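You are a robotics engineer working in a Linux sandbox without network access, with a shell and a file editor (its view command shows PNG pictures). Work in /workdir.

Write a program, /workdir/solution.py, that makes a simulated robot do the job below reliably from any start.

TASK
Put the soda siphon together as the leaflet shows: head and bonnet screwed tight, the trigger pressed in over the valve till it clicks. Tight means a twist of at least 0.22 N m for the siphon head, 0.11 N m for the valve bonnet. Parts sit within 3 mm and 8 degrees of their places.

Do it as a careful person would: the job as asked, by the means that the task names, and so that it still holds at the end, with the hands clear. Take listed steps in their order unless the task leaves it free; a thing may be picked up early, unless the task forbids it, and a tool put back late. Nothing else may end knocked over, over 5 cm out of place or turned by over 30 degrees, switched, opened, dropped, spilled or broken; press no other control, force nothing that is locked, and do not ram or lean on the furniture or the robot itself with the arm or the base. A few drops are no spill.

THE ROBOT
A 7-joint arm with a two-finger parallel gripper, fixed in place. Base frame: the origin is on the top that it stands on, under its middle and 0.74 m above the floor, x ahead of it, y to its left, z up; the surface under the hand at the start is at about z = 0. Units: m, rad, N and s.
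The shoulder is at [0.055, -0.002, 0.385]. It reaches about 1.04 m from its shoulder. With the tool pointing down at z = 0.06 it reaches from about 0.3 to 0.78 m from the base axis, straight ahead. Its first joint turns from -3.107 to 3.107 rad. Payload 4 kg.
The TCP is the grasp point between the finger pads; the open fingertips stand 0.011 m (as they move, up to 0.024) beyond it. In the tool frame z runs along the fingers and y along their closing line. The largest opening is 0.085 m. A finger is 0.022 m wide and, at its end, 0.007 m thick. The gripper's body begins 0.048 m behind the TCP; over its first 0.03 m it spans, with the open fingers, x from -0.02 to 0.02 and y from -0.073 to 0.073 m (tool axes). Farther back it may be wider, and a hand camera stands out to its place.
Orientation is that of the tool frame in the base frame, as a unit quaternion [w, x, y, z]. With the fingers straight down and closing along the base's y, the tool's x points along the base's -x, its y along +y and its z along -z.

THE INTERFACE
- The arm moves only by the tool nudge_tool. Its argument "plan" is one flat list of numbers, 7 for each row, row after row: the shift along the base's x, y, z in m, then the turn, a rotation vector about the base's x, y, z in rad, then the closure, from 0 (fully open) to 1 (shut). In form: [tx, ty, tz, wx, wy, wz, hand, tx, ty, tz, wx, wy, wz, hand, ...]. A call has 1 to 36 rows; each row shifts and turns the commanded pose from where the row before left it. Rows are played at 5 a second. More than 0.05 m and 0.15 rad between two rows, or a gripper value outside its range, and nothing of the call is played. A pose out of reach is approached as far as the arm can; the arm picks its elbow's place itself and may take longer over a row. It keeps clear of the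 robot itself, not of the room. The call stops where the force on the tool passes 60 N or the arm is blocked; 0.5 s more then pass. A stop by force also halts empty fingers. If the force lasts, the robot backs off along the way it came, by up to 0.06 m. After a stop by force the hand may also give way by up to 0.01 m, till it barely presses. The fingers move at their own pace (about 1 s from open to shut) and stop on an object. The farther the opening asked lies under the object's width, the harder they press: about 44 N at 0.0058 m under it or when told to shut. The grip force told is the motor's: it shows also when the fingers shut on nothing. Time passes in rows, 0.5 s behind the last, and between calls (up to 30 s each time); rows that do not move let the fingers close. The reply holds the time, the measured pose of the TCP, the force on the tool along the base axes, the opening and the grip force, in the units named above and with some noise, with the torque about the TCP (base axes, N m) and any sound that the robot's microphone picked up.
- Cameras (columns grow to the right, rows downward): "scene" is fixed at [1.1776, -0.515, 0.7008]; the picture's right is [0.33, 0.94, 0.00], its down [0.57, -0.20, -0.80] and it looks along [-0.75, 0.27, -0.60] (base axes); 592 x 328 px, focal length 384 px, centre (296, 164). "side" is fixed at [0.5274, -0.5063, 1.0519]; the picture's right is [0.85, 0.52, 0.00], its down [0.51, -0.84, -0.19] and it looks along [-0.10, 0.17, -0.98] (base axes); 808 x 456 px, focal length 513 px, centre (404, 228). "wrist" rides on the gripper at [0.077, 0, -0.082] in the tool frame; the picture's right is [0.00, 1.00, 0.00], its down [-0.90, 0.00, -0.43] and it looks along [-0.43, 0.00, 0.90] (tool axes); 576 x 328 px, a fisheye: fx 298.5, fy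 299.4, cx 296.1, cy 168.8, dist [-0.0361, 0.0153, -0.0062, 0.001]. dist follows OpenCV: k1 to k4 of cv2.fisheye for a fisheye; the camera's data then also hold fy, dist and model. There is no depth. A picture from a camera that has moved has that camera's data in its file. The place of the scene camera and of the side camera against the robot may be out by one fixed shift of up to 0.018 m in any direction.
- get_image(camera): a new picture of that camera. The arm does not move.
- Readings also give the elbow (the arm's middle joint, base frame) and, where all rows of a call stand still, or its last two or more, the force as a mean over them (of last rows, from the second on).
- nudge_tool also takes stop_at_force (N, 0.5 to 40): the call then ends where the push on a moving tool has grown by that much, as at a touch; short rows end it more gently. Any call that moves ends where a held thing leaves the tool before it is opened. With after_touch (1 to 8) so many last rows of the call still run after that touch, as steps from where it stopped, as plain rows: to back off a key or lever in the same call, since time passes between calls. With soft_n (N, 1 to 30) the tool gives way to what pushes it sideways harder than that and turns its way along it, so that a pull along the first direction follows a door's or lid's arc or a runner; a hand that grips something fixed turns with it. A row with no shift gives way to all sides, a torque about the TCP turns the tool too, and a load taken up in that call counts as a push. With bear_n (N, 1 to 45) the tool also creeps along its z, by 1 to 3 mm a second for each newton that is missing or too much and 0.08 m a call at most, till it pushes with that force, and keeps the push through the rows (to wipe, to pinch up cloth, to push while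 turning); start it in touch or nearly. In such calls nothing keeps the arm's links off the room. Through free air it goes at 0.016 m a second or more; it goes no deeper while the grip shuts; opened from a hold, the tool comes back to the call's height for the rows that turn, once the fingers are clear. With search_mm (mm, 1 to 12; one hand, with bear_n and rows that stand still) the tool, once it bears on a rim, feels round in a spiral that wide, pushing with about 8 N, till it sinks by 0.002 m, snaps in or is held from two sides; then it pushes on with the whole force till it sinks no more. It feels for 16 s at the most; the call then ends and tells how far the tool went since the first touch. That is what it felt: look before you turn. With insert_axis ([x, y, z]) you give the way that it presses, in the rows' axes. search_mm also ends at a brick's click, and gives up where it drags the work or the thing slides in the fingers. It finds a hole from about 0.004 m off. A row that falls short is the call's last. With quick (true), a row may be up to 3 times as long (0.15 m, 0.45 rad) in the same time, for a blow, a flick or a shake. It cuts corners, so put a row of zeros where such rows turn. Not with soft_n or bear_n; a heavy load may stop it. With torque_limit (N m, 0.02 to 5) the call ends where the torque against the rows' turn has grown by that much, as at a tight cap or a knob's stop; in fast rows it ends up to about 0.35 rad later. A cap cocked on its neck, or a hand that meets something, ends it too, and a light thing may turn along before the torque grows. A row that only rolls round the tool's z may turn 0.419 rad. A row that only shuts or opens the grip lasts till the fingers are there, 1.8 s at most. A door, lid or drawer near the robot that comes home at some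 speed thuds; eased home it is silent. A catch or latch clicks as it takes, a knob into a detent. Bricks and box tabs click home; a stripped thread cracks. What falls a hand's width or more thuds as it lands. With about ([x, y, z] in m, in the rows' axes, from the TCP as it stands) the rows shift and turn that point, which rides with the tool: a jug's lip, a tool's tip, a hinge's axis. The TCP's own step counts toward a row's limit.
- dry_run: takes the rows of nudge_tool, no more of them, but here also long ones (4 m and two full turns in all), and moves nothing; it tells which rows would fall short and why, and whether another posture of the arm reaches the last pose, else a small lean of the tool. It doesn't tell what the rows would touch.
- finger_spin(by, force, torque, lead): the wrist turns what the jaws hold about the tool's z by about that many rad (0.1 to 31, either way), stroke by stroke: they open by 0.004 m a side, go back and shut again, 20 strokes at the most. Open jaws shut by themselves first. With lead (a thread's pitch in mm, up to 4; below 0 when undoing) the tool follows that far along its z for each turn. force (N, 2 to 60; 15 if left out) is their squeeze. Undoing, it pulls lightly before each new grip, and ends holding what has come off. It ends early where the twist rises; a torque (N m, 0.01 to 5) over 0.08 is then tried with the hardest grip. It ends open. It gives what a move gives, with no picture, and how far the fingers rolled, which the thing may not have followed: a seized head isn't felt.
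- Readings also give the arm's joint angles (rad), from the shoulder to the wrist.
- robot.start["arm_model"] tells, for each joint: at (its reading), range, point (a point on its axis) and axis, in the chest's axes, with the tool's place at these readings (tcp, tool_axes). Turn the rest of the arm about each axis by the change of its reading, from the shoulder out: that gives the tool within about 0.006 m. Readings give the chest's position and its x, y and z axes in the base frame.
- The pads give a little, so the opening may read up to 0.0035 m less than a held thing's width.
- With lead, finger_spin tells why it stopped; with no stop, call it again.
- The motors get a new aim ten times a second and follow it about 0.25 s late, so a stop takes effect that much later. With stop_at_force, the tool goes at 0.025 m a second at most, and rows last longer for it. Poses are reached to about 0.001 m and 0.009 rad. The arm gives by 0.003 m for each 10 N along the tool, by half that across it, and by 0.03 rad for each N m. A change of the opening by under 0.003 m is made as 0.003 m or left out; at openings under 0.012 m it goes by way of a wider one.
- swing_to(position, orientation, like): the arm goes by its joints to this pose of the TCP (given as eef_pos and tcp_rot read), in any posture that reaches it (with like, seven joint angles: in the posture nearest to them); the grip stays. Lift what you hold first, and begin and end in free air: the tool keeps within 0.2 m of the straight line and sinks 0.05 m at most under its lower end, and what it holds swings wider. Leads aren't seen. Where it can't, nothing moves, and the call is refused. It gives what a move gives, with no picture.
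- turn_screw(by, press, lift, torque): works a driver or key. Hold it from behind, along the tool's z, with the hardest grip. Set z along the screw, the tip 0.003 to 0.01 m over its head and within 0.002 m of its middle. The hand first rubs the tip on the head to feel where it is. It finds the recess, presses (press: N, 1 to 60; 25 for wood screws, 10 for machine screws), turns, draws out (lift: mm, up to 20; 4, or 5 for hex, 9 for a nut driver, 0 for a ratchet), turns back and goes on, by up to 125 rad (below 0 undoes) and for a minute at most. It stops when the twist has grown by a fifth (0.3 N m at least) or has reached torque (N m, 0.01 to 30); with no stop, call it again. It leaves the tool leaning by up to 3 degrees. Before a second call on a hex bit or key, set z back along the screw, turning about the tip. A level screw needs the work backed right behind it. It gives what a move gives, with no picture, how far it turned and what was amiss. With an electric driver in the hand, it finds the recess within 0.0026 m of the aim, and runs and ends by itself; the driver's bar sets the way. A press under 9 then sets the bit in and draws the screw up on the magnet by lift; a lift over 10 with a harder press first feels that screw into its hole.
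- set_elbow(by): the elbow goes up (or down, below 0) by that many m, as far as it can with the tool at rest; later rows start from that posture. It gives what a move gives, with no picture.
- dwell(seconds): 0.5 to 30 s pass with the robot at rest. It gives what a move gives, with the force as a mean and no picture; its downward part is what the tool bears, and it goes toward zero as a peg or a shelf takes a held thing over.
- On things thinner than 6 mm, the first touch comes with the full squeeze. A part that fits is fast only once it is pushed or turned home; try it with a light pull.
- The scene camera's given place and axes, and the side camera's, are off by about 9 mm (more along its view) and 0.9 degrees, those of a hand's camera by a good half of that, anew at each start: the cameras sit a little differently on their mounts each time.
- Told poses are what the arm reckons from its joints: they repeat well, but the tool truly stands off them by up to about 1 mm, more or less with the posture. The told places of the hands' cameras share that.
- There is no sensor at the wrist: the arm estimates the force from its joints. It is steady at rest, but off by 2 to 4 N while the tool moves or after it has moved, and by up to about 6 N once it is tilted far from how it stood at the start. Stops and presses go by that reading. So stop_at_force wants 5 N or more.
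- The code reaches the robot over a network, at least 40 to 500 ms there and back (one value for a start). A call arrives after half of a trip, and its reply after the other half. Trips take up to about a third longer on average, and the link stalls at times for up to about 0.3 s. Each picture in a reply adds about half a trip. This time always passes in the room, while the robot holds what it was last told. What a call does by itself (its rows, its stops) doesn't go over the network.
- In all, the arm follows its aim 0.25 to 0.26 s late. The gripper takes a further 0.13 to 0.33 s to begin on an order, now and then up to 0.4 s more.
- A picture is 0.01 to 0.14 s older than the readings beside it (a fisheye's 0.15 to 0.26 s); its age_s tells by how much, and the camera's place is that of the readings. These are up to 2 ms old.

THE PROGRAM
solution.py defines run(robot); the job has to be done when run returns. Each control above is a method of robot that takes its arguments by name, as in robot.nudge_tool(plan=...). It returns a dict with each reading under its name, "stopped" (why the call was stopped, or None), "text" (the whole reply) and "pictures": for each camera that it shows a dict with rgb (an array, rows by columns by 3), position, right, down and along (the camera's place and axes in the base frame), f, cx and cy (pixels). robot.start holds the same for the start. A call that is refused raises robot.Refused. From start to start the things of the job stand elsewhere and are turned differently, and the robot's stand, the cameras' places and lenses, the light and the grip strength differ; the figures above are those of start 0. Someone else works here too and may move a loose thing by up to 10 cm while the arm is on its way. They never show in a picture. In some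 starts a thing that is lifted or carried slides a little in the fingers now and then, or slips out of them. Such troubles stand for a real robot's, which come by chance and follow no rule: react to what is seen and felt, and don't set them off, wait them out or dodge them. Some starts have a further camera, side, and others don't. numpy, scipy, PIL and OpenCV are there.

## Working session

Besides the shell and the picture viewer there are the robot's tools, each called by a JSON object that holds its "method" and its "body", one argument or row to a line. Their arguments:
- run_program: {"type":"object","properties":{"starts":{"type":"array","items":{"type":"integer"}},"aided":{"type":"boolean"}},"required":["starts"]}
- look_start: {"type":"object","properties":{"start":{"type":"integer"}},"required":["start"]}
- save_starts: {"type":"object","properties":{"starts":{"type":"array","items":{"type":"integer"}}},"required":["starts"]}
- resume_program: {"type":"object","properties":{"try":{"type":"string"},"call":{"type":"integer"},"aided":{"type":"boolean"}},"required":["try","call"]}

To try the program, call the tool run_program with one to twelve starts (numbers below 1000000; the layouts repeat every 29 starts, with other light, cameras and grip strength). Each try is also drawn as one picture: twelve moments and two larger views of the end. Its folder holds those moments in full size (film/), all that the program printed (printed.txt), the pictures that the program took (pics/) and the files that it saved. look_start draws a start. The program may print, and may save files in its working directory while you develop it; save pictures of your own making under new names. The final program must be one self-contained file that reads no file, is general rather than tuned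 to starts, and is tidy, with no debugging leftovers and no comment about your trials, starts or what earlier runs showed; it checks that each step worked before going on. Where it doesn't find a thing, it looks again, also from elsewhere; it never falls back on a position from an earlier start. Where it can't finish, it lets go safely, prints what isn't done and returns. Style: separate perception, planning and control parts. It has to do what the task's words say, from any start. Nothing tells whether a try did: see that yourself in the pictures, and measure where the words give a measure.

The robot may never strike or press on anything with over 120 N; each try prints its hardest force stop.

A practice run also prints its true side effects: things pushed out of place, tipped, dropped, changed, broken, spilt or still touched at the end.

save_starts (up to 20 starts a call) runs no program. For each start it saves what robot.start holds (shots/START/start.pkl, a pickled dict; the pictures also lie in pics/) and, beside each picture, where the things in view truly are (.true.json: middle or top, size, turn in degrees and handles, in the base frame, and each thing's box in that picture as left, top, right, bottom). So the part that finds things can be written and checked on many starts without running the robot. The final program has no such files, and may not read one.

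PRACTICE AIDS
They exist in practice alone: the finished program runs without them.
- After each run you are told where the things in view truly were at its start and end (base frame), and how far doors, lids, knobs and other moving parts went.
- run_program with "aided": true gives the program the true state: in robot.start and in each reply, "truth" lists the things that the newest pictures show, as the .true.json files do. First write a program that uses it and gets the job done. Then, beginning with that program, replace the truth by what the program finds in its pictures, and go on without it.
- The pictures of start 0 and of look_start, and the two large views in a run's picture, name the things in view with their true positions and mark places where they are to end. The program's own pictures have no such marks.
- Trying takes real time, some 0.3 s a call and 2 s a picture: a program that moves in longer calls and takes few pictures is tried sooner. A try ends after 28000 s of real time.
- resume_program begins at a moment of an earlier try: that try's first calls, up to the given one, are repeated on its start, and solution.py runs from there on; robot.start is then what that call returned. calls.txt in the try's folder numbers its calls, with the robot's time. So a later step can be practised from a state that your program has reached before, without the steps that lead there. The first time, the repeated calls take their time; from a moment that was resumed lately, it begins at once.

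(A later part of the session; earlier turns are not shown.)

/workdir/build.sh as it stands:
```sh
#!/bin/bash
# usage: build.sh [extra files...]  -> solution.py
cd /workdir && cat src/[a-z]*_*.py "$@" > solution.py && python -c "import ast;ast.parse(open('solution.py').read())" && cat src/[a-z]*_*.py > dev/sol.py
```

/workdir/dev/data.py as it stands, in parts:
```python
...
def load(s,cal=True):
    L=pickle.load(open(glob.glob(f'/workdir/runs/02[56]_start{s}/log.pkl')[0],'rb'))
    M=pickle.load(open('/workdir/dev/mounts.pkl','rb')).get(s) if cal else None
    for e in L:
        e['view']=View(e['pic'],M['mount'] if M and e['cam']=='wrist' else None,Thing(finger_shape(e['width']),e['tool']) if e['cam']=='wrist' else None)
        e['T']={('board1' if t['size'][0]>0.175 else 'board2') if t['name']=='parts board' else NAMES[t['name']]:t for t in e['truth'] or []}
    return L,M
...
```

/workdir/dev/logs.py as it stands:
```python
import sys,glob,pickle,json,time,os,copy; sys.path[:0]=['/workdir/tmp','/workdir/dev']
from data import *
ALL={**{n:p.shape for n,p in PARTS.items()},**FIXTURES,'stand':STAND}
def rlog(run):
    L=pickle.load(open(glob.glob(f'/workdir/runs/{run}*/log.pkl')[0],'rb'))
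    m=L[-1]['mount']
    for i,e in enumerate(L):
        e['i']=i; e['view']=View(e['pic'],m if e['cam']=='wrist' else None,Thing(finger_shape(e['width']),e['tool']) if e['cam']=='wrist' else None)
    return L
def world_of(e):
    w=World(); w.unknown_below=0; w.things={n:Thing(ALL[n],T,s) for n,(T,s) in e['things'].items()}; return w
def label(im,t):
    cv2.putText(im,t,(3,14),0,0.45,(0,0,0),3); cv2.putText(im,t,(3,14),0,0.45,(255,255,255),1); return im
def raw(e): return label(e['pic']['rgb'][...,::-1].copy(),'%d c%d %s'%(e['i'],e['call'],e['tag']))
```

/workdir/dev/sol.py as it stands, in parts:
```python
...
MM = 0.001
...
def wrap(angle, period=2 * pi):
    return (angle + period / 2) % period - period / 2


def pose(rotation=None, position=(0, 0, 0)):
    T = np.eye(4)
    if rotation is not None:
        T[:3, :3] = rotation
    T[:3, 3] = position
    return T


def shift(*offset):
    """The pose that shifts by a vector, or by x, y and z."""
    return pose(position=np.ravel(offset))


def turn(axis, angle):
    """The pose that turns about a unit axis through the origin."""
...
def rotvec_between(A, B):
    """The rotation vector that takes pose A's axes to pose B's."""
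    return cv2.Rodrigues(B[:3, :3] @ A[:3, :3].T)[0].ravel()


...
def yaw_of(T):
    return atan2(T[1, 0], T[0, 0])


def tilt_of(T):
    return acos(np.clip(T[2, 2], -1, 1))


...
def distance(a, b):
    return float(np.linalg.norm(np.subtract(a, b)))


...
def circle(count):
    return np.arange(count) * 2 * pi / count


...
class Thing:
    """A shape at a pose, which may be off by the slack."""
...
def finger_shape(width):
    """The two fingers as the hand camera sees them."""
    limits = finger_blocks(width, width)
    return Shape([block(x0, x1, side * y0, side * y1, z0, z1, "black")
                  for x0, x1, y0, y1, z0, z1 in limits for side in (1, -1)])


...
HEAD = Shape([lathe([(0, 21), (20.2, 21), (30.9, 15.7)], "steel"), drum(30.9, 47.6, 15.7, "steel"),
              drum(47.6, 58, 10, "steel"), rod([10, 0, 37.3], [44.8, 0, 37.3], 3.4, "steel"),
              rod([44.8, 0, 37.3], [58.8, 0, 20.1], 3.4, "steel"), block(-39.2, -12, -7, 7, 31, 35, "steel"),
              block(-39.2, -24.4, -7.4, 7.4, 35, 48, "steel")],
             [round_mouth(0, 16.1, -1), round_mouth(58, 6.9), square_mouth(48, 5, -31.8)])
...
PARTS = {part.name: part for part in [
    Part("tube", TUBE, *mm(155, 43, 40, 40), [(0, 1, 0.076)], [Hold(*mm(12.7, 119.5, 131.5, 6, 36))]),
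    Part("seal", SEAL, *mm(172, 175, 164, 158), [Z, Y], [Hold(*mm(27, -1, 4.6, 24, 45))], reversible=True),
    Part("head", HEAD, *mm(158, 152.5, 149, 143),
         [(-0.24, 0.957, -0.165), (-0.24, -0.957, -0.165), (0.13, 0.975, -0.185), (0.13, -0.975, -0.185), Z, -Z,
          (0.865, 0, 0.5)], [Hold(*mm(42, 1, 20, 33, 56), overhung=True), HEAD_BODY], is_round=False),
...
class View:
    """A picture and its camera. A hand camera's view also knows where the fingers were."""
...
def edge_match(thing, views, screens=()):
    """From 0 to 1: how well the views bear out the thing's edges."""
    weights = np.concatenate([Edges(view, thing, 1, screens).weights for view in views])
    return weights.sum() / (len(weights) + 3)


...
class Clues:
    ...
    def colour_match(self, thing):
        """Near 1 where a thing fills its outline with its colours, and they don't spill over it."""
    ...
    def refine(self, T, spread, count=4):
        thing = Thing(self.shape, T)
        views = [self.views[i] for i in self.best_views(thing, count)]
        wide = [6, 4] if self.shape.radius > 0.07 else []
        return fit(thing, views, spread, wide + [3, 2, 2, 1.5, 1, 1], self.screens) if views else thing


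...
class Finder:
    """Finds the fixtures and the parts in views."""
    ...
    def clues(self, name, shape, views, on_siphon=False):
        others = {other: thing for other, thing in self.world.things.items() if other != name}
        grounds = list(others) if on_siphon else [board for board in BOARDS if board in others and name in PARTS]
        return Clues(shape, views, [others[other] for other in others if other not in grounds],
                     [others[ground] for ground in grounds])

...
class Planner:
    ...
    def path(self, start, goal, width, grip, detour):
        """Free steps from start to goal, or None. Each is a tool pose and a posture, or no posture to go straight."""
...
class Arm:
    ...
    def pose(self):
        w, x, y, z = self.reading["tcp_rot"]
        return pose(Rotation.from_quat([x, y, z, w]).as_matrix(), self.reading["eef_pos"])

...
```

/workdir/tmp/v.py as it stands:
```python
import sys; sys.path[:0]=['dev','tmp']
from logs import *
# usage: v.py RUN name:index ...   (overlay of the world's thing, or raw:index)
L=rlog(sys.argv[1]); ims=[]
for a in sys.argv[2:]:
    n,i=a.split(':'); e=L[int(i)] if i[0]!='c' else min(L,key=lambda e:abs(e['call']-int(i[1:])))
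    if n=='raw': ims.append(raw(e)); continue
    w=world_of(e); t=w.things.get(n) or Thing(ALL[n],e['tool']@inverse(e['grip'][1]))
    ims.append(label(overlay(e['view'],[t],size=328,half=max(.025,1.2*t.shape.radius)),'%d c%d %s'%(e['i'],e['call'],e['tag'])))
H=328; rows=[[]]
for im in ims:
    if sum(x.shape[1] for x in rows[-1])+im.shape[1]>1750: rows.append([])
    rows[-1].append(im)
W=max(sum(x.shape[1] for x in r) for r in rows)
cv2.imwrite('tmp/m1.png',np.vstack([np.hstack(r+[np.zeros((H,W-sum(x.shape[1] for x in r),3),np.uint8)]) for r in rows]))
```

```bash
cd /workdir && ./build.sh dev/trace.py >/dev/null; cat > tmp/k1.py <<'E'
import sys; sys.path[:0]=['dev','tmp']
from logs import *
import itertools
def groups(L,tag):
    g=[]
    for e in L:
        if e['tag']==tag:
            if g and g[-1][-1]['i']==e['i']-1 and len(g[-1])<2: g[-1].append(e)
            else: g.append([e])
    return [x for x in g if len(x)==2]
runs=sys.argv[1:]
part=PARTS['head']
for run in runs:
    L=rlog(run+'/../'+run) if 0 else None
    L=pickle.load(open(f'runs/{run}/log.pkl','rb')); m=L[-1]['mount']
    for i,e in enumerate(L): e['i']=i
    for tag in('inspect:seal','inspect:head'):
        for g in groups(L,tag)[:(1 if 'seal' in tag else 3)]:
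            views=[View(e['pic'],m,Thing(finger_shape(e['width']),e['tool'])) for e in g]
            w=world_of(g[0]); F=Finder(w); cl=F.clues('head',HEAD,views,True)
            t=g[0]['T'].get('head'); b=w.things['bottle'].pose
            there=t is not None and t['centre'][2]>0.15
            y0=radians(t['yaw']) if there else 0
            spread = np.array([1.5 * MM, 1.5 * MM, 3 * MM, 0.06, 0.06, 0.12]); R=[]
            for yaw in circle(12):
                for h in (part.seat,part.release):
                    th=cl.refine(shift(*b[:2,3],h)@turn(Z,y0+yaw+0.13),spread)
                    R.append((edge_match(th,views,cl.screens),cl.colour_match(th),np.degrees(wrap(yaw_of(th.pose)-y0)),th.pose[2,3]*1000))
            R=np.array(R); good=np.abs(R[:,2])<8
            a=R[good][R[good,0].argmax()] if there and good.any() else None
            bad=R[np.abs(R[:,2])>15] if there else R
            print(run,tag[8:],g[0]['call'],'TRUE',a,'BAD',bad[bad[:,0].argmax()],'badq %.2f'%(bad[:,0]+bad[:,1]).max(),flush=True)
E
ls -d runs/03* | xargs -n1 basename > tmp/rl.txt; (OMP_NUM_THREADS=1 python tmp/k1.py $(head -8 tmp/rl.txt) > tmp/o1.txt &  OMP_NUM_THREADS=1 python tmp/k1.py $(tail -8 tmp/rl.txt) > tmp/o2.txt; wait); cat tmp/o1.txt tmp/o2.txt
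```

```text
030_start1 seal 76 TRUE None BAD [  0.18  -0.8    6.54 142.03] badq -0.56
030_start1 head 118 TRUE [  0.48   0.23   5.21 148.48] BAD [   0.42    0.   -172.33  148.46] badq 0.45
030_start1 head 184 TRUE [  0.48   0.26   6.37 142.35] BAD [   0.44    0.02 -172.02  142.04] badq 0.46
030_start10 seal 77 TRUE None BAD [  0.16  -0.83 -23.17 149.23] badq -0.56
030_start10 head 111 TRUE [  0.47   0.3    4.91 148.14] BAD [   0.4     0.11 -171.17  148.49] badq 0.51
030_start10 head 172 TRUE [  0.48   0.14   5.99 142.24] BAD [   0.43    0.04 -171.71  142.47] badq 0.47
030_start11 seal 79 TRUE None BAD [  0.15  -0.69  67.24 141.78] badq -0.54
030_start11 head 117 TRUE [  0.42   0.26   6.81 148.07] BAD [   0.42    0.18 -170.95  147.69] badq 0.60
030_start11 head 174 TRUE [  0.43   0.28   5.09 141.97] BAD [   0.39    0.09 -173.89  141.98] badq 0.48
030_start12 seal 103 TRUE None BAD [  0.18  -0.73 -22.74 142.11] badq -0.51
030_start12 head 150 TRUE [  0.5    0.37   5.05 147.91] BAD [   0.44    0.19 -172.57  147.63] badq 0.62
030_start12 head 208 TRUE [  0.44   0.34   5.96 142.32] BAD [   0.4     0.16 -171.79  142.02] badq 0.56
030_start2 seal 79 TRUE None BAD [  0.2   -0.77 157.25 142.75] badq -0.49
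030_start2 head 128 TRUE [  0.4    0.3    6.83 148.35] BAD [   0.39    0.21 -172.23  148.41] badq 0.60
030_start2 head 177 TRUE [  0.43   0.14   6.29 141.54] BAD [   0.39    0.03 -171.93  142.05] badq 0.42
030_start4 seal 84 TRUE None BAD [  0.13  -0.8   97.27 142.29] badq -0.67
030_start4 head 120 TRUE [  0.46   0.28   4.83 148.04] BAD [   0.4     0.13 -172.43  147.81] badq 0.53
030_start4 head 178 TRUE [  0.44   0.34   3.9  141.99] BAD [   0.39    0.2  -172.89  141.94] badq 0.59
030_start7 seal 83 TRUE None BAD [  0.14  -0.7   66.67 141.7 ] badq -0.54
030_start7 head 218 TRUE None BAD [  0.17  -0.65 127.34 139.33] badq -0.45
030_start7 head 222 TRUE None BAD [  0.16  -0.74 -53.13 142.22] badq -0.48
030_start9 seal 80 TRUE None BAD [  0.14  -0.78  94.8  143.49] badq -0.63
030_start9 head 119 TRUE [  0.42   0.32   5.29 148.06] BAD [   0.37    0.09 -171.74  147.75] badq 0.46
030_start9 head 176 TRUE [  0.43   0.33   4.39 142.05] BAD [   0.37    0.17 -172.51  142.22] badq 0.54
031_start13 seal 76 TRUE None BAD [  0.19  -0.72  97.58 142.93] badq -0.53
031_start13 head 121 TRUE [  0.44   0.34   4.13 148.49] BAD [   0.38    0.12 -172.11  148.61] badq 0.50
031_start13 head 179 TRUE [  0.48   0.32   4.42 142.35] BAD [   0.42    0.12 -172.67  142.39] badq 0.54
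031_start14 seal 73 TRUE None BAD [  0.14  -0.72  35.54 141.2 ] badq -0.57
031_start14 head 115 TRUE [  0.45   0.46   4.3  148.23] BAD [   0.38    0.19 -172.08  148.11] badq 0.58
031_start14 head 175 TRUE [  0.5    0.39   3.23 141.66] BAD [   0.4     0.22 -172.46  141.71] badq 0.61
031_start15 seal 75 TRUE None BAD [  0.14  -0.73 -83.25 141.1 ] badq -0.55
031_start15 head 119 TRUE [  0.4    0.49   4.71 148.16] BAD [   0.38    0.32 -172.02  148.1 ] badq 0.70
031_start15 head 174 TRUE [  0.39   0.25   5.75 142.14] BAD [   0.37    0.01 -171.67  142.4 ] badq 0.38
031_start16 seal 105 TRUE None BAD [  0.16  -0.64   8.25 143.12] badq -0.47
031_start16 head 175 TRUE [  0.42   0.27   5.23 147.76] BAD [  0.39   0.07 158.18 147.62] badq 0.46
031_start16 head 236 TRUE [  0.45   0.06   6.17 142.68] BAD [  0.41  -0.26 -21.71 142.95] badq 0.39
031_start17 seal 81 TRUE None BAD [  0.13  -0.82  67.97 142.85] badq -0.61
031_start17 head 124 TRUE [  0.33   0.25   6.8  148.02] BAD [  0.34   0.07 -23.12 148.11] badq 0.53
031_start17 head 184 TRUE [  0.43   0.21   5.3  141.86] BAD [   0.37    0.01 -172.98  142.13] badq 0.38
031_start17 head 188 TRUE [  0.4    0.41   6.08 142.13] BAD [  0.38   0.07 -22.35 141.78] badq 0.59
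031_start18 seal 78 TRUE None BAD [   0.17   -0.78 -114.72  142.08] badq -0.55
031_start18 head 120 TRUE [  0.44  -0.04   5.96 147.82] BAD [  0.38  -0.15  36.4  148.08] badq 0.34
031_start18 head 178 TRUE [  0.46   0.12   3.58 142.29] BAD [   0.39    0.02 -172.78  142.25] badq 0.41
031_start18 head 182 TRUE [  0.45   0.41   4.63 142.43] BAD [   0.42    0.29 -172.29  142.45] badq 0.71
031_start19 seal 85 TRUE None BAD [   0.17   -0.74 -143.27  141.55] badq -0.56
031_start19 head 128 TRUE [  0.47   0.03   5.44 149.21] BAD [   0.39    0.11 -174.01  149.46] badq 0.50
031_start19 head 133 TRUE [  0.46   0.47   5.05 148.45] BAD [   0.41    0.31 -171.94  148.5 ] badq 0.72
031_start19 head 189 TRUE [  0.46   0.07   5.41 142.32] BAD [   0.4     0.06 -173.15  142.75] badq 0.45
031_start7 seal 80 TRUE None BAD [  0.14  -0.67  95.93 141.14] badq -0.53
031_start7 head 244 TRUE None BAD [  0.2   -0.66   7.03 142.73] badq -0.42
031_start7 head 248 TRUE None BAD [  0.14  -0.65 157.97 143.76] badq -0.51
```

```bash
cd /workdir && for p in tube seal head bonnet trigger; do echo -n "$p: "; grep -h "on_siphon $p" runs/029*/trace.txt runs/03*/trace.txt | awk '{printf "%s%s ", $5, ($6=="NONE"?"N":"")}' | tr ' ' '\n' | sed 's/q//' | sort -n | tr '\n' ' '; echo; done; for p in tube seal head stem spring bonnet trigger; do echo -n "note $p: "; grep -h "note $p q.* n[23] " runs/029*/trace.txt runs/03*/trace.txt | awk '{printf "%s%s ", $5, ($7=="-"?"N":"")}' | tr ' ' '\n' | sed 's/q//' | sort -n | tr '\n' ' '; echo; done; grep -n "note head\|SETBACK" runs/031_start7/trace.txt | head -40
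```

```text
tube: 0.71 0.73 0.73N 0.74 0.77 0.83 0.85 0.88 0.88 0.92 0.92 0.92 0.92 0.94 0.95 0.95 0.96 0.97 1.00 1.01 1.04 1.04 1.11 1.15 
seal: 0.90 0.91 0.95 0.96 0.96 0.96 0.97 0.97 0.97 0.98 0.99 1.00 1.00 1.01 1.01 1.01 1.02 1.02 1.03 1.04 1.04 1.04 1.05 1.05 1.06 1.07 1.08 1.09 1.09 1.12 1.16 1.18 1.18 1.18 1.22 1.23 1.23 1.25 1.26 1.27 1.27 
head: -0.92N -0.85N -0.84N -0.84N -0.84N -0.84N -0.84N -0.82N -0.82N -0.82N -0.81N -0.81N -0.81N -0.81N -0.81N -0.77N -0.75N -0.68N -0.54N -0.54N -0.53N -0.45N 0.11N 0.17N 0.19N 0.20N 0.22N 0.27N 0.29N 0.57 0.58 0.59 0.61 0.61 0.63 0.64 0.66 0.67 0.68 0.71 0.72 0.75 0.78 0.81 0.82 0.83 0.86 0.88 0.88 0.89 0.89 0.90 0.91 0.92 0.92 0.93 0.95 0.96 0.99 0.99 1.00 1.00 1.04 1.06 1.06 1.08 1.12 1.15 
bonnet: 0.82 0.90 0.91 0.96 0.96 0.97 1.03 1.24 1.24 1.28 1.31 1.36 1.42 1.44 1.45 1.47 1.47 1.50 1.51 1.51 1.52 1.53 1.53 1.53 1.53 1.54 1.54 1.54 1.54 1.57 1.58 1.58 1.60 1.60 1.61 1.64 
trigger: -0.84N -0.80N -0.76N -0.75N -0.75N -0.75N -0.75N -0.75N -0.74N -0.73N -0.73N -0.70N -0.69N -0.69N -0.69N -0.69N -0.68N -0.68N -0.66N -0.65N -0.65N -0.65N -0.65N -0.64N -0.64N -0.63N -0.62N -0.62N -0.62N -0.62N -0.61N -0.61N -0.60N -0.58N -0.57N -0.39N 1.10 1.14 1.14 1.15 1.16 1.18 1.20 1.29 1.30 1.30 1.33 1.34 1.36 1.40 1.43 1.47 
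note tube: 0.92 0.97 1.00 1.01 1.01 1.10 1.11 1.13 1.19 1.20 1.20 1.20 1.22 1.22 1.23 1.24 1.24 1.26 1.26 1.27 1.27 1.27 1.29 1.35 1.36 
note seal: 0.87 1.06 1.16 1.22 1.23 1.26 1.27 1.27 1.27 1.28 1.28 1.28 1.30 1.30 1.30 1.31 1.31 1.31 1.31 1.32 1.33 1.34 1.34 1.35 1.36 1.36 1.45 
note head: -1.00N -1.00N -1.00N -1.00N -1.00N -1.00N -1.00N -1.00N -1.00N -1.00N -1.00N -1.00N -1.00N -1.00N -1.00N -1.00N -1.00N -1.00N -1.00N -1.00N -1.00N -1.00N -1.00N -1.00N -1.00N -1.00N -1.00N -1.00N -1.00N -1.00N -1.00N -1.00N -1.00N -1.00N -1.00N -1.00N -1.00N -1.00N -1.00N -1.00N -1.00N -1.00N -1.00N -1.00N -1.00N -1.00N -1.00N -1.00N -1.00N -1.00N -0.86N -0.80N -0.57N -0.40N -0.34N -0.34N -0.28N -0.26N -0.20N -0.19N -0.16N -0.16N -0.10N -0.08N -0.06N -0.05N -0.04N -0.00N -0.00N 0.01N 0.01N 0.01N 0.01N 0.03N 0.04N 0.04N 0.05N 0.05N 0.05N 0.06N 0.06N 0.06N 0.08N 0.08N 0.10N 0.11N 0.14N 0.14N 0.15N 0.17N 0.19N 0.19N 0.20N 0.22N 0.23N 0.23N 0.23N 0.24N 0.24N 0.26N 0.27N 0.28N 0.28N 0.28N 0.29N 0.29N 0.29N 0.30N 0.31N 0.32N 0.33N 0.34N 0.35N 0.35N 0.36N 0.37N 0.44N 0.44N 0.45N 0.45N 0.45N 0.45N 0.45N 0.47N 0.47N 0.49N 0.49N 0.49N 0.51N 0.52N 0.52N 0.52N 0.52N 0.53N 0.53N 0.53N 0.55N 0.57 0.57 0.58 0.58 0.58 0.58 0.59 0.61 0.61 0.63 0.63 0.63 0.64 0.64 0.65 0.65 0.65 0.65 0.67 0.67 0.68 0.68 0.69 0.69 0.69 0.69 0.69 0.70 0.70 0.70 0.71 0.71 0.71 0.72 0.72 0.72 0.72 0.73 0.73 0.73 0.73 0.73 0.74 0.74 0.74 0.75 0.75 0.76 0.76 0.77 0.77 0.77 0.77 0.77 0.78 0.78 0.78 0.79 0.79 0.79 0.79 0.79 0.80 0.80 0.81 0.82 0.82 0.84 0.84 0.84 0.85 0.86 0.87 0.87 0.87 0.87 0.87 0.88 0.88 0.88 0.89 0.89 0.89 0.91 0.92 0.94 0.94 0.95 0.96 0.96 0.96 0.97 0.97 0.97 0.98 0.98 0.98 0.98 0.98 0.99 0.99 0.99 0.99 1.00 1.00 1.00 1.00 1.00 1.01 1.01 1.01 1.01 1.01 1.02 1.02 1.02 1.02 1.03 1.03 1.03 1.03 1.03 1.03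 1.03 1.03 1.04 1.04 1.05 1.05 1.06 1.07 1.07 1.07 1.07 1.07 1.09 1.09 1.11 1.11 1.11 1.12 1.12 1.12 1.12 1.13 1.14 1.15 1.15 1.16 1.16 1.17 1.20 1.21 1.24 1.24 1.24 1.24 1.26 1.29 1.29 1.34 1.35 1.36 
note stem: 0.74 0.90 1.12 1.21 1.21 1.25 1.33 1.35 1.35 1.35 1.38 1.40 1.42 1.42 1.43 1.43 1.44 1.44 1.47 1.47 1.48 1.50 1.51 1.55 
note spring: -1.00N 0.55 0.95 0.98 1.02 1.08 1.32 1.33 1.37 1.39 1.39 1.39 1.40 1.41 1.42 1.43 1.43 1.44 1.45 1.46 1.46 1.47 1.48 1.49 1.50 1.53 
note bonnet: 1.33 1.37 1.45 1.47 1.50 1.51 1.52 1.53 1.53 1.56 1.57 1.58 1.58 1.60 1.61 1.62 1.62 1.65 
note trigger: -1.00N -1.00N -1.00N -1.00N -1.00N -1.00N -1.00N -1.00N -1.00N -1.00N -1.00N -1.00N -1.00N -1.00N -1.00N -1.00N -1.00N -1.00N -1.00N -1.00N -1.00N -1.00N -1.00N -1.00N -1.00N -1.00N -1.00N -1.00N -1.00N -1.00N -1.00N -1.00N -1.00N -1.00N -1.00N -1.00N -1.00N -1.00N -1.00N -1.00N -1.00N -1.00N -1.00N -0.92N -0.92N -0.79N -0.75N -0.75N -0.75N -0.69N -0.65N -0.62N -0.61N -0.55N -0.53N -0.39N -0.38N -0.38N -0.37N -0.37N -0.31N -0.30N -0.27N -0.24N -0.23N -0.22N -0.20N -0.18N -0.18N -0.16N -0.15N -0.14N -0.12N -0.10N -0.09N -0.09N -0.08N -0.08N -0.06N -0.06N -0.06N -0.03N -0.03N -0.01N 0.02N 0.06N 0.09N 0.10N 0.11N 0.12N 0.15N 0.18N 0.19N 0.20N 0.21N 0.22N 0.22N 0.22N 0.22N 0.23N 0.23N 0.23N 0.24N 0.24N 0.25N 0.25N 0.26N 0.26N 0.26N 0.27N 0.27N 0.28N 0.28N 0.28N 0.28N 0.29N 0.32N 0.32N 0.32N 0.33N 0.33N 0.34N 0.34N 0.35N 0.35N 0.36N 0.37N 0.37N 0.38N 0.38N 0.39N 0.39N 0.41N 0.41N 0.43N 0.44N 0.45N 0.46N 0.46N 0.47N 0.48N 0.49N 0.49N 0.50N 0.50N 0.51N 0.52N 0.54N 0.54N 0.56 0.57 0.57 0.58 0.58 0.59 0.59 0.60 0.60 0.61 0.61 0.61 0.62 0.62 0.63 0.63 0.63 0.64 0.64 0.64 0.64 0.65 0.65 0.66 0.66 0.66 0.66 0.66 0.66 0.68 0.68 0.68 0.69 0.69 0.70 0.70 0.71 0.71 0.72 0.72 0.72 0.72 0.72 0.73 0.73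 0.73 0.73 0.74 0.76 0.76 0.76 0.77 0.77 0.77 0.77 0.77 0.77 0.78 0.79 0.79 0.80 0.80 0.80 0.80 0.80 0.81 0.82 0.82 0.83 0.83 0.83 0.83 0.83 0.83 0.84 0.84 0.84 0.84 0.84 0.85 0.85 0.87 0.87 0.87 0.88 0.88 0.88 0.89 0.89 0.89 0.90 0.90 0.91 0.91 0.91 0.91 0.91 0.92 0.93 0.93 0.93 0.95 0.95 0.95 0.95 0.96 0.97 0.97 0.99 0.99 1.00 1.00 1.01 1.01 1.01 1.01 1.02 1.02 1.02 1.02 1.03 1.04 1.05 1.05 1.05 1.05 1.05 1.08 1.08 1.09 1.09 1.10 1.10 1.12 1.12 1.13 1.13 1.13 1.14 1.14 1.16 1.17 1.18 1.18 1.18 1.19 1.20 1.20 1.21 1.22 1.22 1.23 1.23 1.23 1.24 1.26 1.27 1.28 1.29 1.31 1.31 1.32 1.32 1.33 1.34 1.35 1.35 1.36 1.36 1.37 1.41 1.41 1.42 1.42 1.42 1.42 1.43 1.43 1.43 1.44 1.44 1.45 1.45 1.50 1.50 1.51 1.52 1.54 1.55 1.56 1.58 1.58 
28:[99 245s] note head q1.03 n2 err[ 1.1 -0.2  0.6] tilt 99/100 yaw 115/114
29:[103 253s] note head q1.03 n3 err[ 1.  -0.6  0.6] tilt 99/100 yaw 115/114
34:[114 282s] SETBACK in insert it slipped out of the fingers
35:[118 290s] note head q1.09 n2 err[1.  0.  0.6] tilt 99/100 yaw 62/63
36:[125 304s] note head q0.79 n2 err[ 0.9 -0.   0.6] tilt 99/100 yaw 64/63
37:[130 320s] note head q0.73 n3 err[ 0.6 -0.6  0.6] tilt 99/100 yaw 64/63
38:[130 320s] note head q0.68 n1 err[ 1.1 -4.   0.6] tilt 99/100 yaw 61/63
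39:[136 336s] note head q1.02 n2 err[ 1.3 -0.   0.6] tilt 99/100 yaw 63/63
40:[143 351s] note head q0.87 n2 err[-0.2 -0.   0.6] tilt 99/100 yaw 64/63
41:[148 367s] note head q0.71 n3 err[-0.4 -0.5  0.6] tilt 99/100 yaw 65/63
42:[148 367s] note head q0.42 n1 -
43:[153 380s] note head q1.29 n2 err[ 62.1 182.1   0.8] tilt 93/100 yaw -96/63
44:[160 394s] note head q-0.40 n2 -
45:[160 394s] note head q-1.00 n1 -
46:[165 406s] note head q0.20 n2 -
47:[169 412s] note head q1.24 n2 err[1.3 0.3 0.6] tilt 99/100 yaw 63/63
48:[176 429s] note head q0.79 n2 err[-0.5 -0.4  0.6] tilt 99/100 yaw 65/63
49:[180 438s] note head q0.73 n3 err[-0.5 -0.   0.6] tilt 99/100 yaw 65/63
50:[180 438s] note head q0.59 n1 err[-1.1 -0.2  0.6] tilt 99/100 yaw 65/63
51:[186 456s] note head q1.00 n2 err[1.3 0.5 0.6] tilt 99/100 yaw 63/63
52:[193 470s] note head q0.73 n2 err[ 0.2 -0.7  0.6] tilt 99/100 yaw 65/63
53:[198 487s] note head q0.69 n3 err[ 0.1 -0.6  0.6] tilt 99/100 yaw 65/63
54:[198 487s] note head q0.83 n1 err[ 1.5 -1.1  0.6] tilt 99/100 yaw 63/63
55:[204 503s] note head q0.99 n2 err[1.3 0.2 0.6] tilt 99/100 yaw 62/63
56:[211 519s] note head q0.57 n2 err[-0.3 -1.7  0.6] tilt 99/100 yaw 65/63
57:[215 527s] note head q0.73 n3 err[ 0.8 -0.6  0.6] tilt 99/100 yaw 64/63
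58:[215 527s] note head q0.81 n1 err[ 1.3 -1.2  0.6] tilt 99/100 yaw 63/63
59:[220 537s] note head q0.04 n2 -
60:[225 553s] note head q0.05 n2 -
61:[230 566s] note head q-1.00 n2 -
63:[239 590s] note head q0.52 n2 -
64:[239 590s] SETBACK in locate it wasn't found
68:[255 632s] note head q1.04 n2 err[1.4 0.1 0.6] tilt 99/100 yaw 63/63
69:[262 646s] note head q0.86 n2 err[0.9 0.1 0.6] tilt 99/100 yaw 63/63
70:[267 662s] note head q0.71 n3 err[ 0.4 -0.5  0.6] tilt 99/100 yaw 65/63
71:[267 662s] note head q0.80 n1 err[ 1.  -0.3  0.6] tilt 99/100 yaw 63/63
72:[273 677s] note head q1.01 n2 err[0.2 0.1 0.6] tilt 99/100 yaw 62/63
73:[280 692s] note head q0.87 n2 err[ 0.2 -0.1  0.6] tilt 99/100 yaw 64/63
74:[285 709s] note head q0.77 n3 err[ 1.1 -0.2  0.6] tilt 99/100 yaw 63/63
75:[285 709s] note head q0.54 n1 -
```

```bash
cd /workdir && python tmp/v.py 031_start7 raw:c123 raw:c125 head:c123 head:c125 raw:c151 raw:c153 head:c158 raw:c158 raw:c209 head:c209 head:c211
```

```text
(no output)
```

View /workdir/tmp/m1.png

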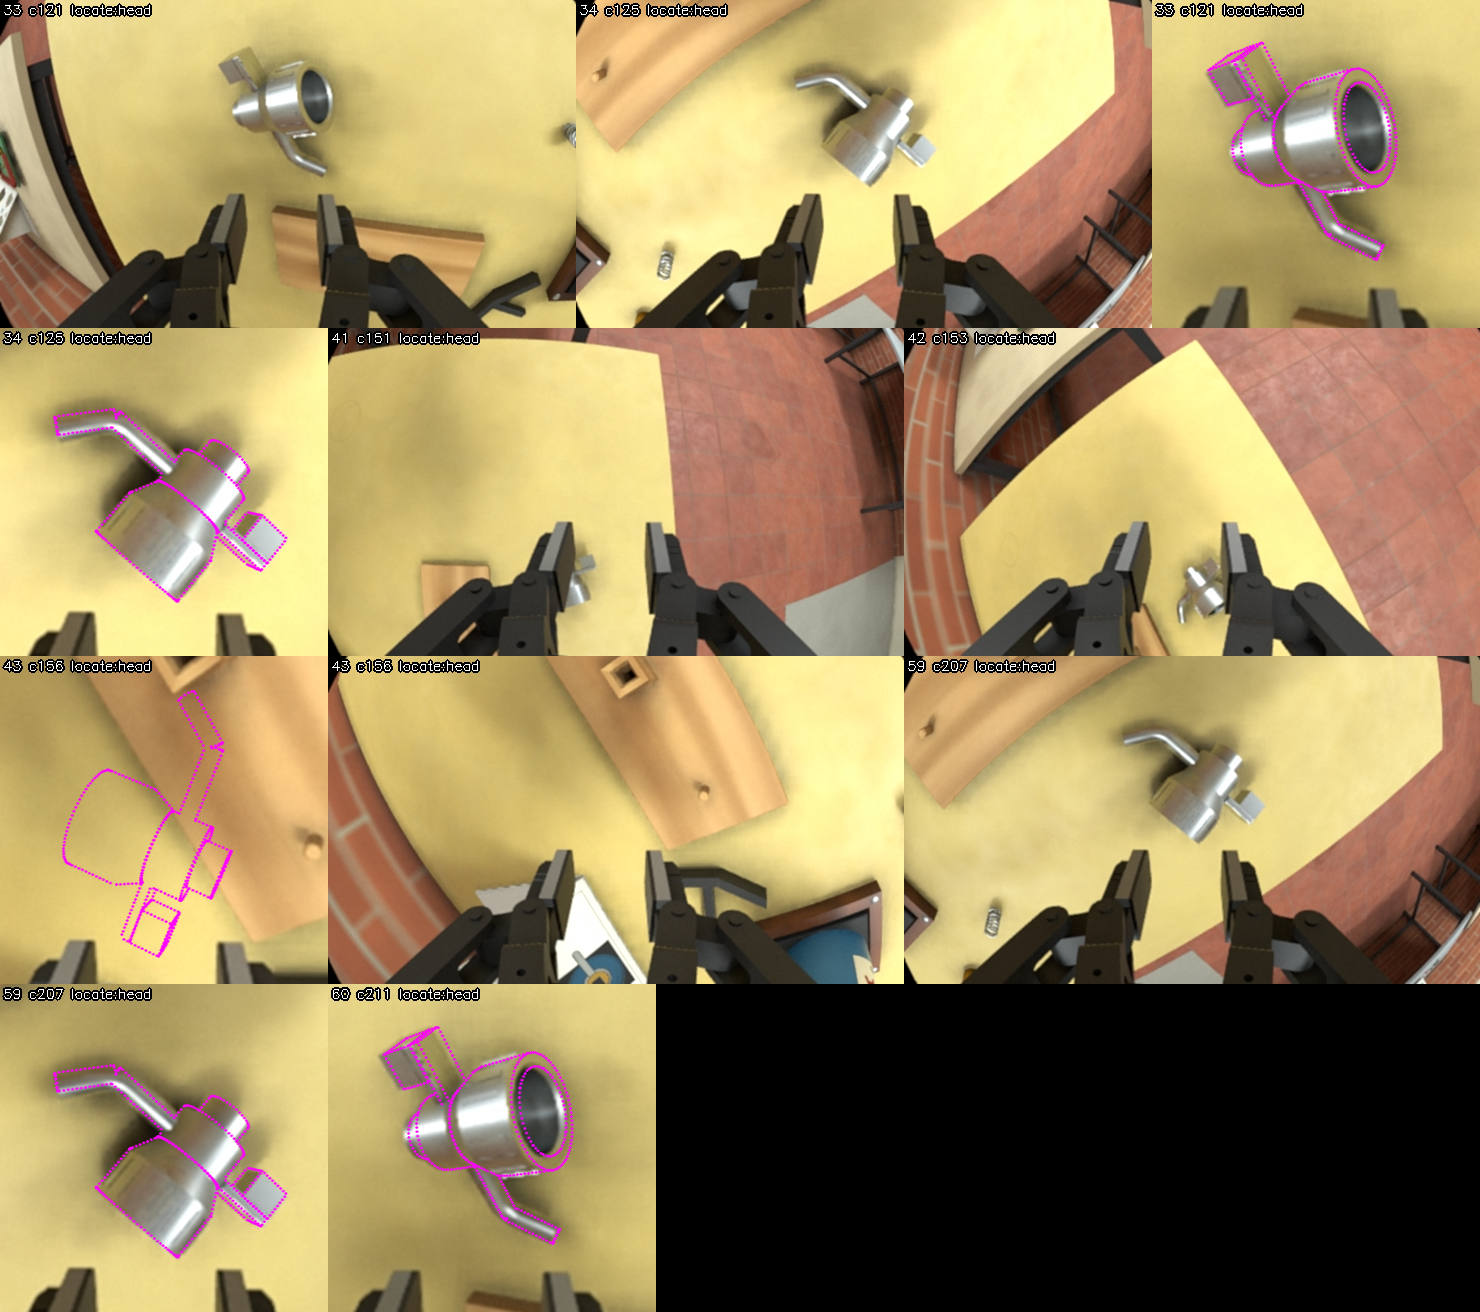

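```bash
cd /workdir && cat > tmp/k2.py <<'E'
import sys; sys.path[:0]=['dev','tmp']
from logs import *
name=sys.argv[1]; part=PARTS[name]
for run in sys.argv[2:]:
    L=pickle.load(open(f'runs/{run}/log.pkl','rb')); m=L[-1]['mount']
    for i,e in enumerate(L): e['i']=i
    G=[e for e in L if e['tag']=='locate:'+name and name in e['things'] and e['pic']['position'][2]<0.25]
    done=0
    for a,b in zip(G,G[1:]):
        if b['i']!=a['i']+1 or a['i']<=done or not np.allclose(a['things'][name][0],b['things'][name][0]): continue
        done=b['i']
        views=[View(e['pic'],m,Thing(finger_shape(e['width']),e['tool'])) for e in (a,b)]
        w=world_of(a); w.table.outline=a['outline']; w.table.bare[:]=True; F=Finder(w)
        guess=w.things[name].middle
        th,q=F.part(part,views,guess)
        t=a['T'].get(name) or b['T'].get(name)
        if th is None: print(run,a['call'],'none', t and (guess-t['centre'])*1000); continue
        cl=F.clues(name,part.shape,views)
        print(run,a['call'],'q%.2f e%.2f c%.2f'%(q,edge_match(th,views,cl.screens),cl.colour_match(th)),'moved %.1f'%(distance(th.middle,guess)*1000),'turned %.0f'%np.degrees(np.linalg.norm(rotvec_between(th.pose,w.things[name].pose))),'err',t and '%.1f'%(distance(th.middle,t['centre'])*1000),t and 'tilt %.0f/%d yaw %.0f/%d'%(np.degrees(tilt_of(th.pose)),t['tilt'],np.degrees(yaw_of(th.pose)),t['yaw']),flush=True)
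E
(OMP_NUM_THREADS=1 python tmp/k2.py head $(head -8 tmp/rl.txt) > tmp/o1.txt &  OMP_NUM_THREADS=1 python tmp/k2.py head $(tail -8 tmp/rl.txt) > tmp/o2.txt; wait); cat tmp/o1.txt tmp/o2.txt
```

```text
030_start1 91 q1.34 e0.54 c0.80 moved 0.4 turned 1 err 1.3 tilt 99/100 yaw 71/71
030_start10 82 q1.36 e0.57 c0.80 moved 0.6 turned 0 err 1.4 tilt 99/100 yaw -31/-32
030_start11 94 q1.11 e0.45 c0.65 moved 0.5 turned 1 err 0.7 tilt 99/100 yaw -24/-24
030_start12 118 q1.00 e0.43 c0.57 moved 1.3 turned 0 err 0.9 tilt 99/100 yaw 46/45
030_start2 94 q0.92 e0.45 c0.48 moved 1.0 turned 3 err 0.8 tilt 99/100 yaw -130/-132
030_start4 89 q1.03 e0.46 c0.57 moved 0.6 turned 1 err 0.8 tilt 99/100 yaw 66/65
030_start7 88 q1.05 e0.50 c0.54 moved 0.3 turned 0 err 1.5 tilt 99/100 yaw 114/114
030_start7 121 none [531.76 331.22 738.06]
030_start7 136 q-0.80 e0.15 c-0.91 moved 18.6 turned 38 err 973.7 tilt 168/100 yaw -44/143
030_start7 169 none [168.83 767.05 769.62]
030_start7 181 q0.08 e0.21 c-0.08 moved 103.3 turned 134 err 1043.1 tilt 7/100 yaw 110/143
030_start7 195 q-0.34 e0.08 c-0.45 moved 109.1 turned 133 err 957.7 tilt 60/100 yaw -23/143
030_start7 211 none [350.56 616.01 737.15]
030_start7 231 none [237.03 420.95 739.94]
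030_start7 249 none [530.18 317.09 740.96]
030_start7 265 q-0.86 e0.08 c-0.94 moved 34.8 turned 131 err 978.3 tilt 180/100 yaw 124/143
030_start7 281 q-0.16 e0.00 c-0.16 moved 160.4 turned 87 err 1019.0 tilt 0/100 yaw -44/143
030_start7 302 none [145.22 351.88 753.  ]
030_start7 319 none [159.5  762.7  761.28]
030_start9 95 q1.13 e0.44 c0.70 moved 0.3 turned 1 err 0.7 tilt 99/100 yaw -66/-66
031_start13 91 q1.03 e0.47 c0.56 moved 0.5 turned 1 err 1.0 tilt 99/100 yaw -105/-106
031_start14 88 q1.12 e0.51 c0.61 moved 0.3 turned 1 err 0.7 tilt 99/100 yaw 84/84
031_start15 90 q1.03 e0.43 c0.60 moved 0.8 turned 0 err 1.1 tilt 99/100 yaw 160/160
031_start16 121 q1.03 e0.47 c0.56 moved 0.4 turned 1 err 1.4 tilt 99/100 yaw -67/-67
031_start16 146 q1.15 e0.58 c0.57 moved 0.3 turned 0 err 1.4 tilt 99/100 yaw -67/-66
031_start17 97 q1.07 e0.47 c0.60 moved 0.7 turned 1 err 1.0 tilt 99/100 yaw -14/-14
031_start17 216 none [ 196.09   -8.07 -151.66]
031_start17 231 none [-265.45 -249.02 -151.66]
031_start17 256 none [ 402.29  257.71 -151.66]
031_start17 294 none [ 486.3  -164.43 -129.42]
031_start17 320 none [ -33.51   51.08 -143.  ]
031_start18 93 q1.16 e0.49 c0.67 moved 0.6 turned 0 err 0.9 tilt 99/100 yaw 59/58
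031_start18 194 none [ 469.3   205.45 -143.  ]
031_start18 209 none [-235.89  -15.52 -155.35]
031_start19 100 q1.11 e0.50 c0.61 moved 1.1 turned 0 err 1.0 tilt 99/100 yaw -165/-165
031_start19 207 none [-435.8  -414.13 -143.  ]
031_start19 230 none [ 228.53  121.34 -155.35]
031_start19 243 none [-346.53 -395.96 -143.  ]
031_start19 259 none [ -60.89 -190.36 -152.56]
031_start7 95 q1.03 e0.49 c0.54 moved 0.8 turned 1 err 1.3 tilt 99/100 yaw 115/114
031_start7 121 q0.79 e0.45 c0.34 moved 0.2 turned 2 err 1.1 tilt 99/100 yaw 64/63
031_start7 139 q0.87 e0.46 c0.41 moved 1.4 turned 2 err 0.7 tilt 99/100 yaw 64/63
031_start7 156 q-0.40 e0.01 c-0.42 moved 138.8 turned 108 err 148.1 tilt 60/100 yaw -8/63
031_start7 172 q0.79 e0.40 c0.39 moved 2.0 turned 2 err 0.9 tilt 99/100 yaw 65/63
031_start7 189 q0.73 e0.41 c0.32 moved 1.6 turned 2 err 1.0 tilt 99/100 yaw 65/63
031_start7 207 q0.57 e0.31 c0.26 moved 2.5 turned 3 err 1.8 tilt 99/100 yaw 65/63
031_start7 258 q0.86 e0.49 c0.37 moved 0.6 turned 1 err 1.1 tilt 99/100 yaw 63/63
031_start7 276 q0.87 e0.44 c0.43 moved 0.3 turned 2 err 0.7 tilt 99/100 yaw 64/63
031_start7 292 none [ 65.23 203.03  -3.36]
031_start7 308 q0.80 e0.41 c0.39 moved 1.3 turned 1 err 0.7 tilt 99/100 yaw 64/63
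031_start7 325 q0.74 e0.41 c0.32 moved 1.1 turned 2 err 0.9 tilt 99/100 yaw 65/63
031_start7 343 q0.80 e0.44 c0.36 moved 0.9 turned 2 err 0.8 tilt 99/100 yaw 64/63
031_start7 359 none [-233.62    7.36    4.34]
031_start7 373 q0.30 e0.29 c-0.05 moved 128.9 turned 138 err 380.9 tilt 99/100 yaw 129/63
```

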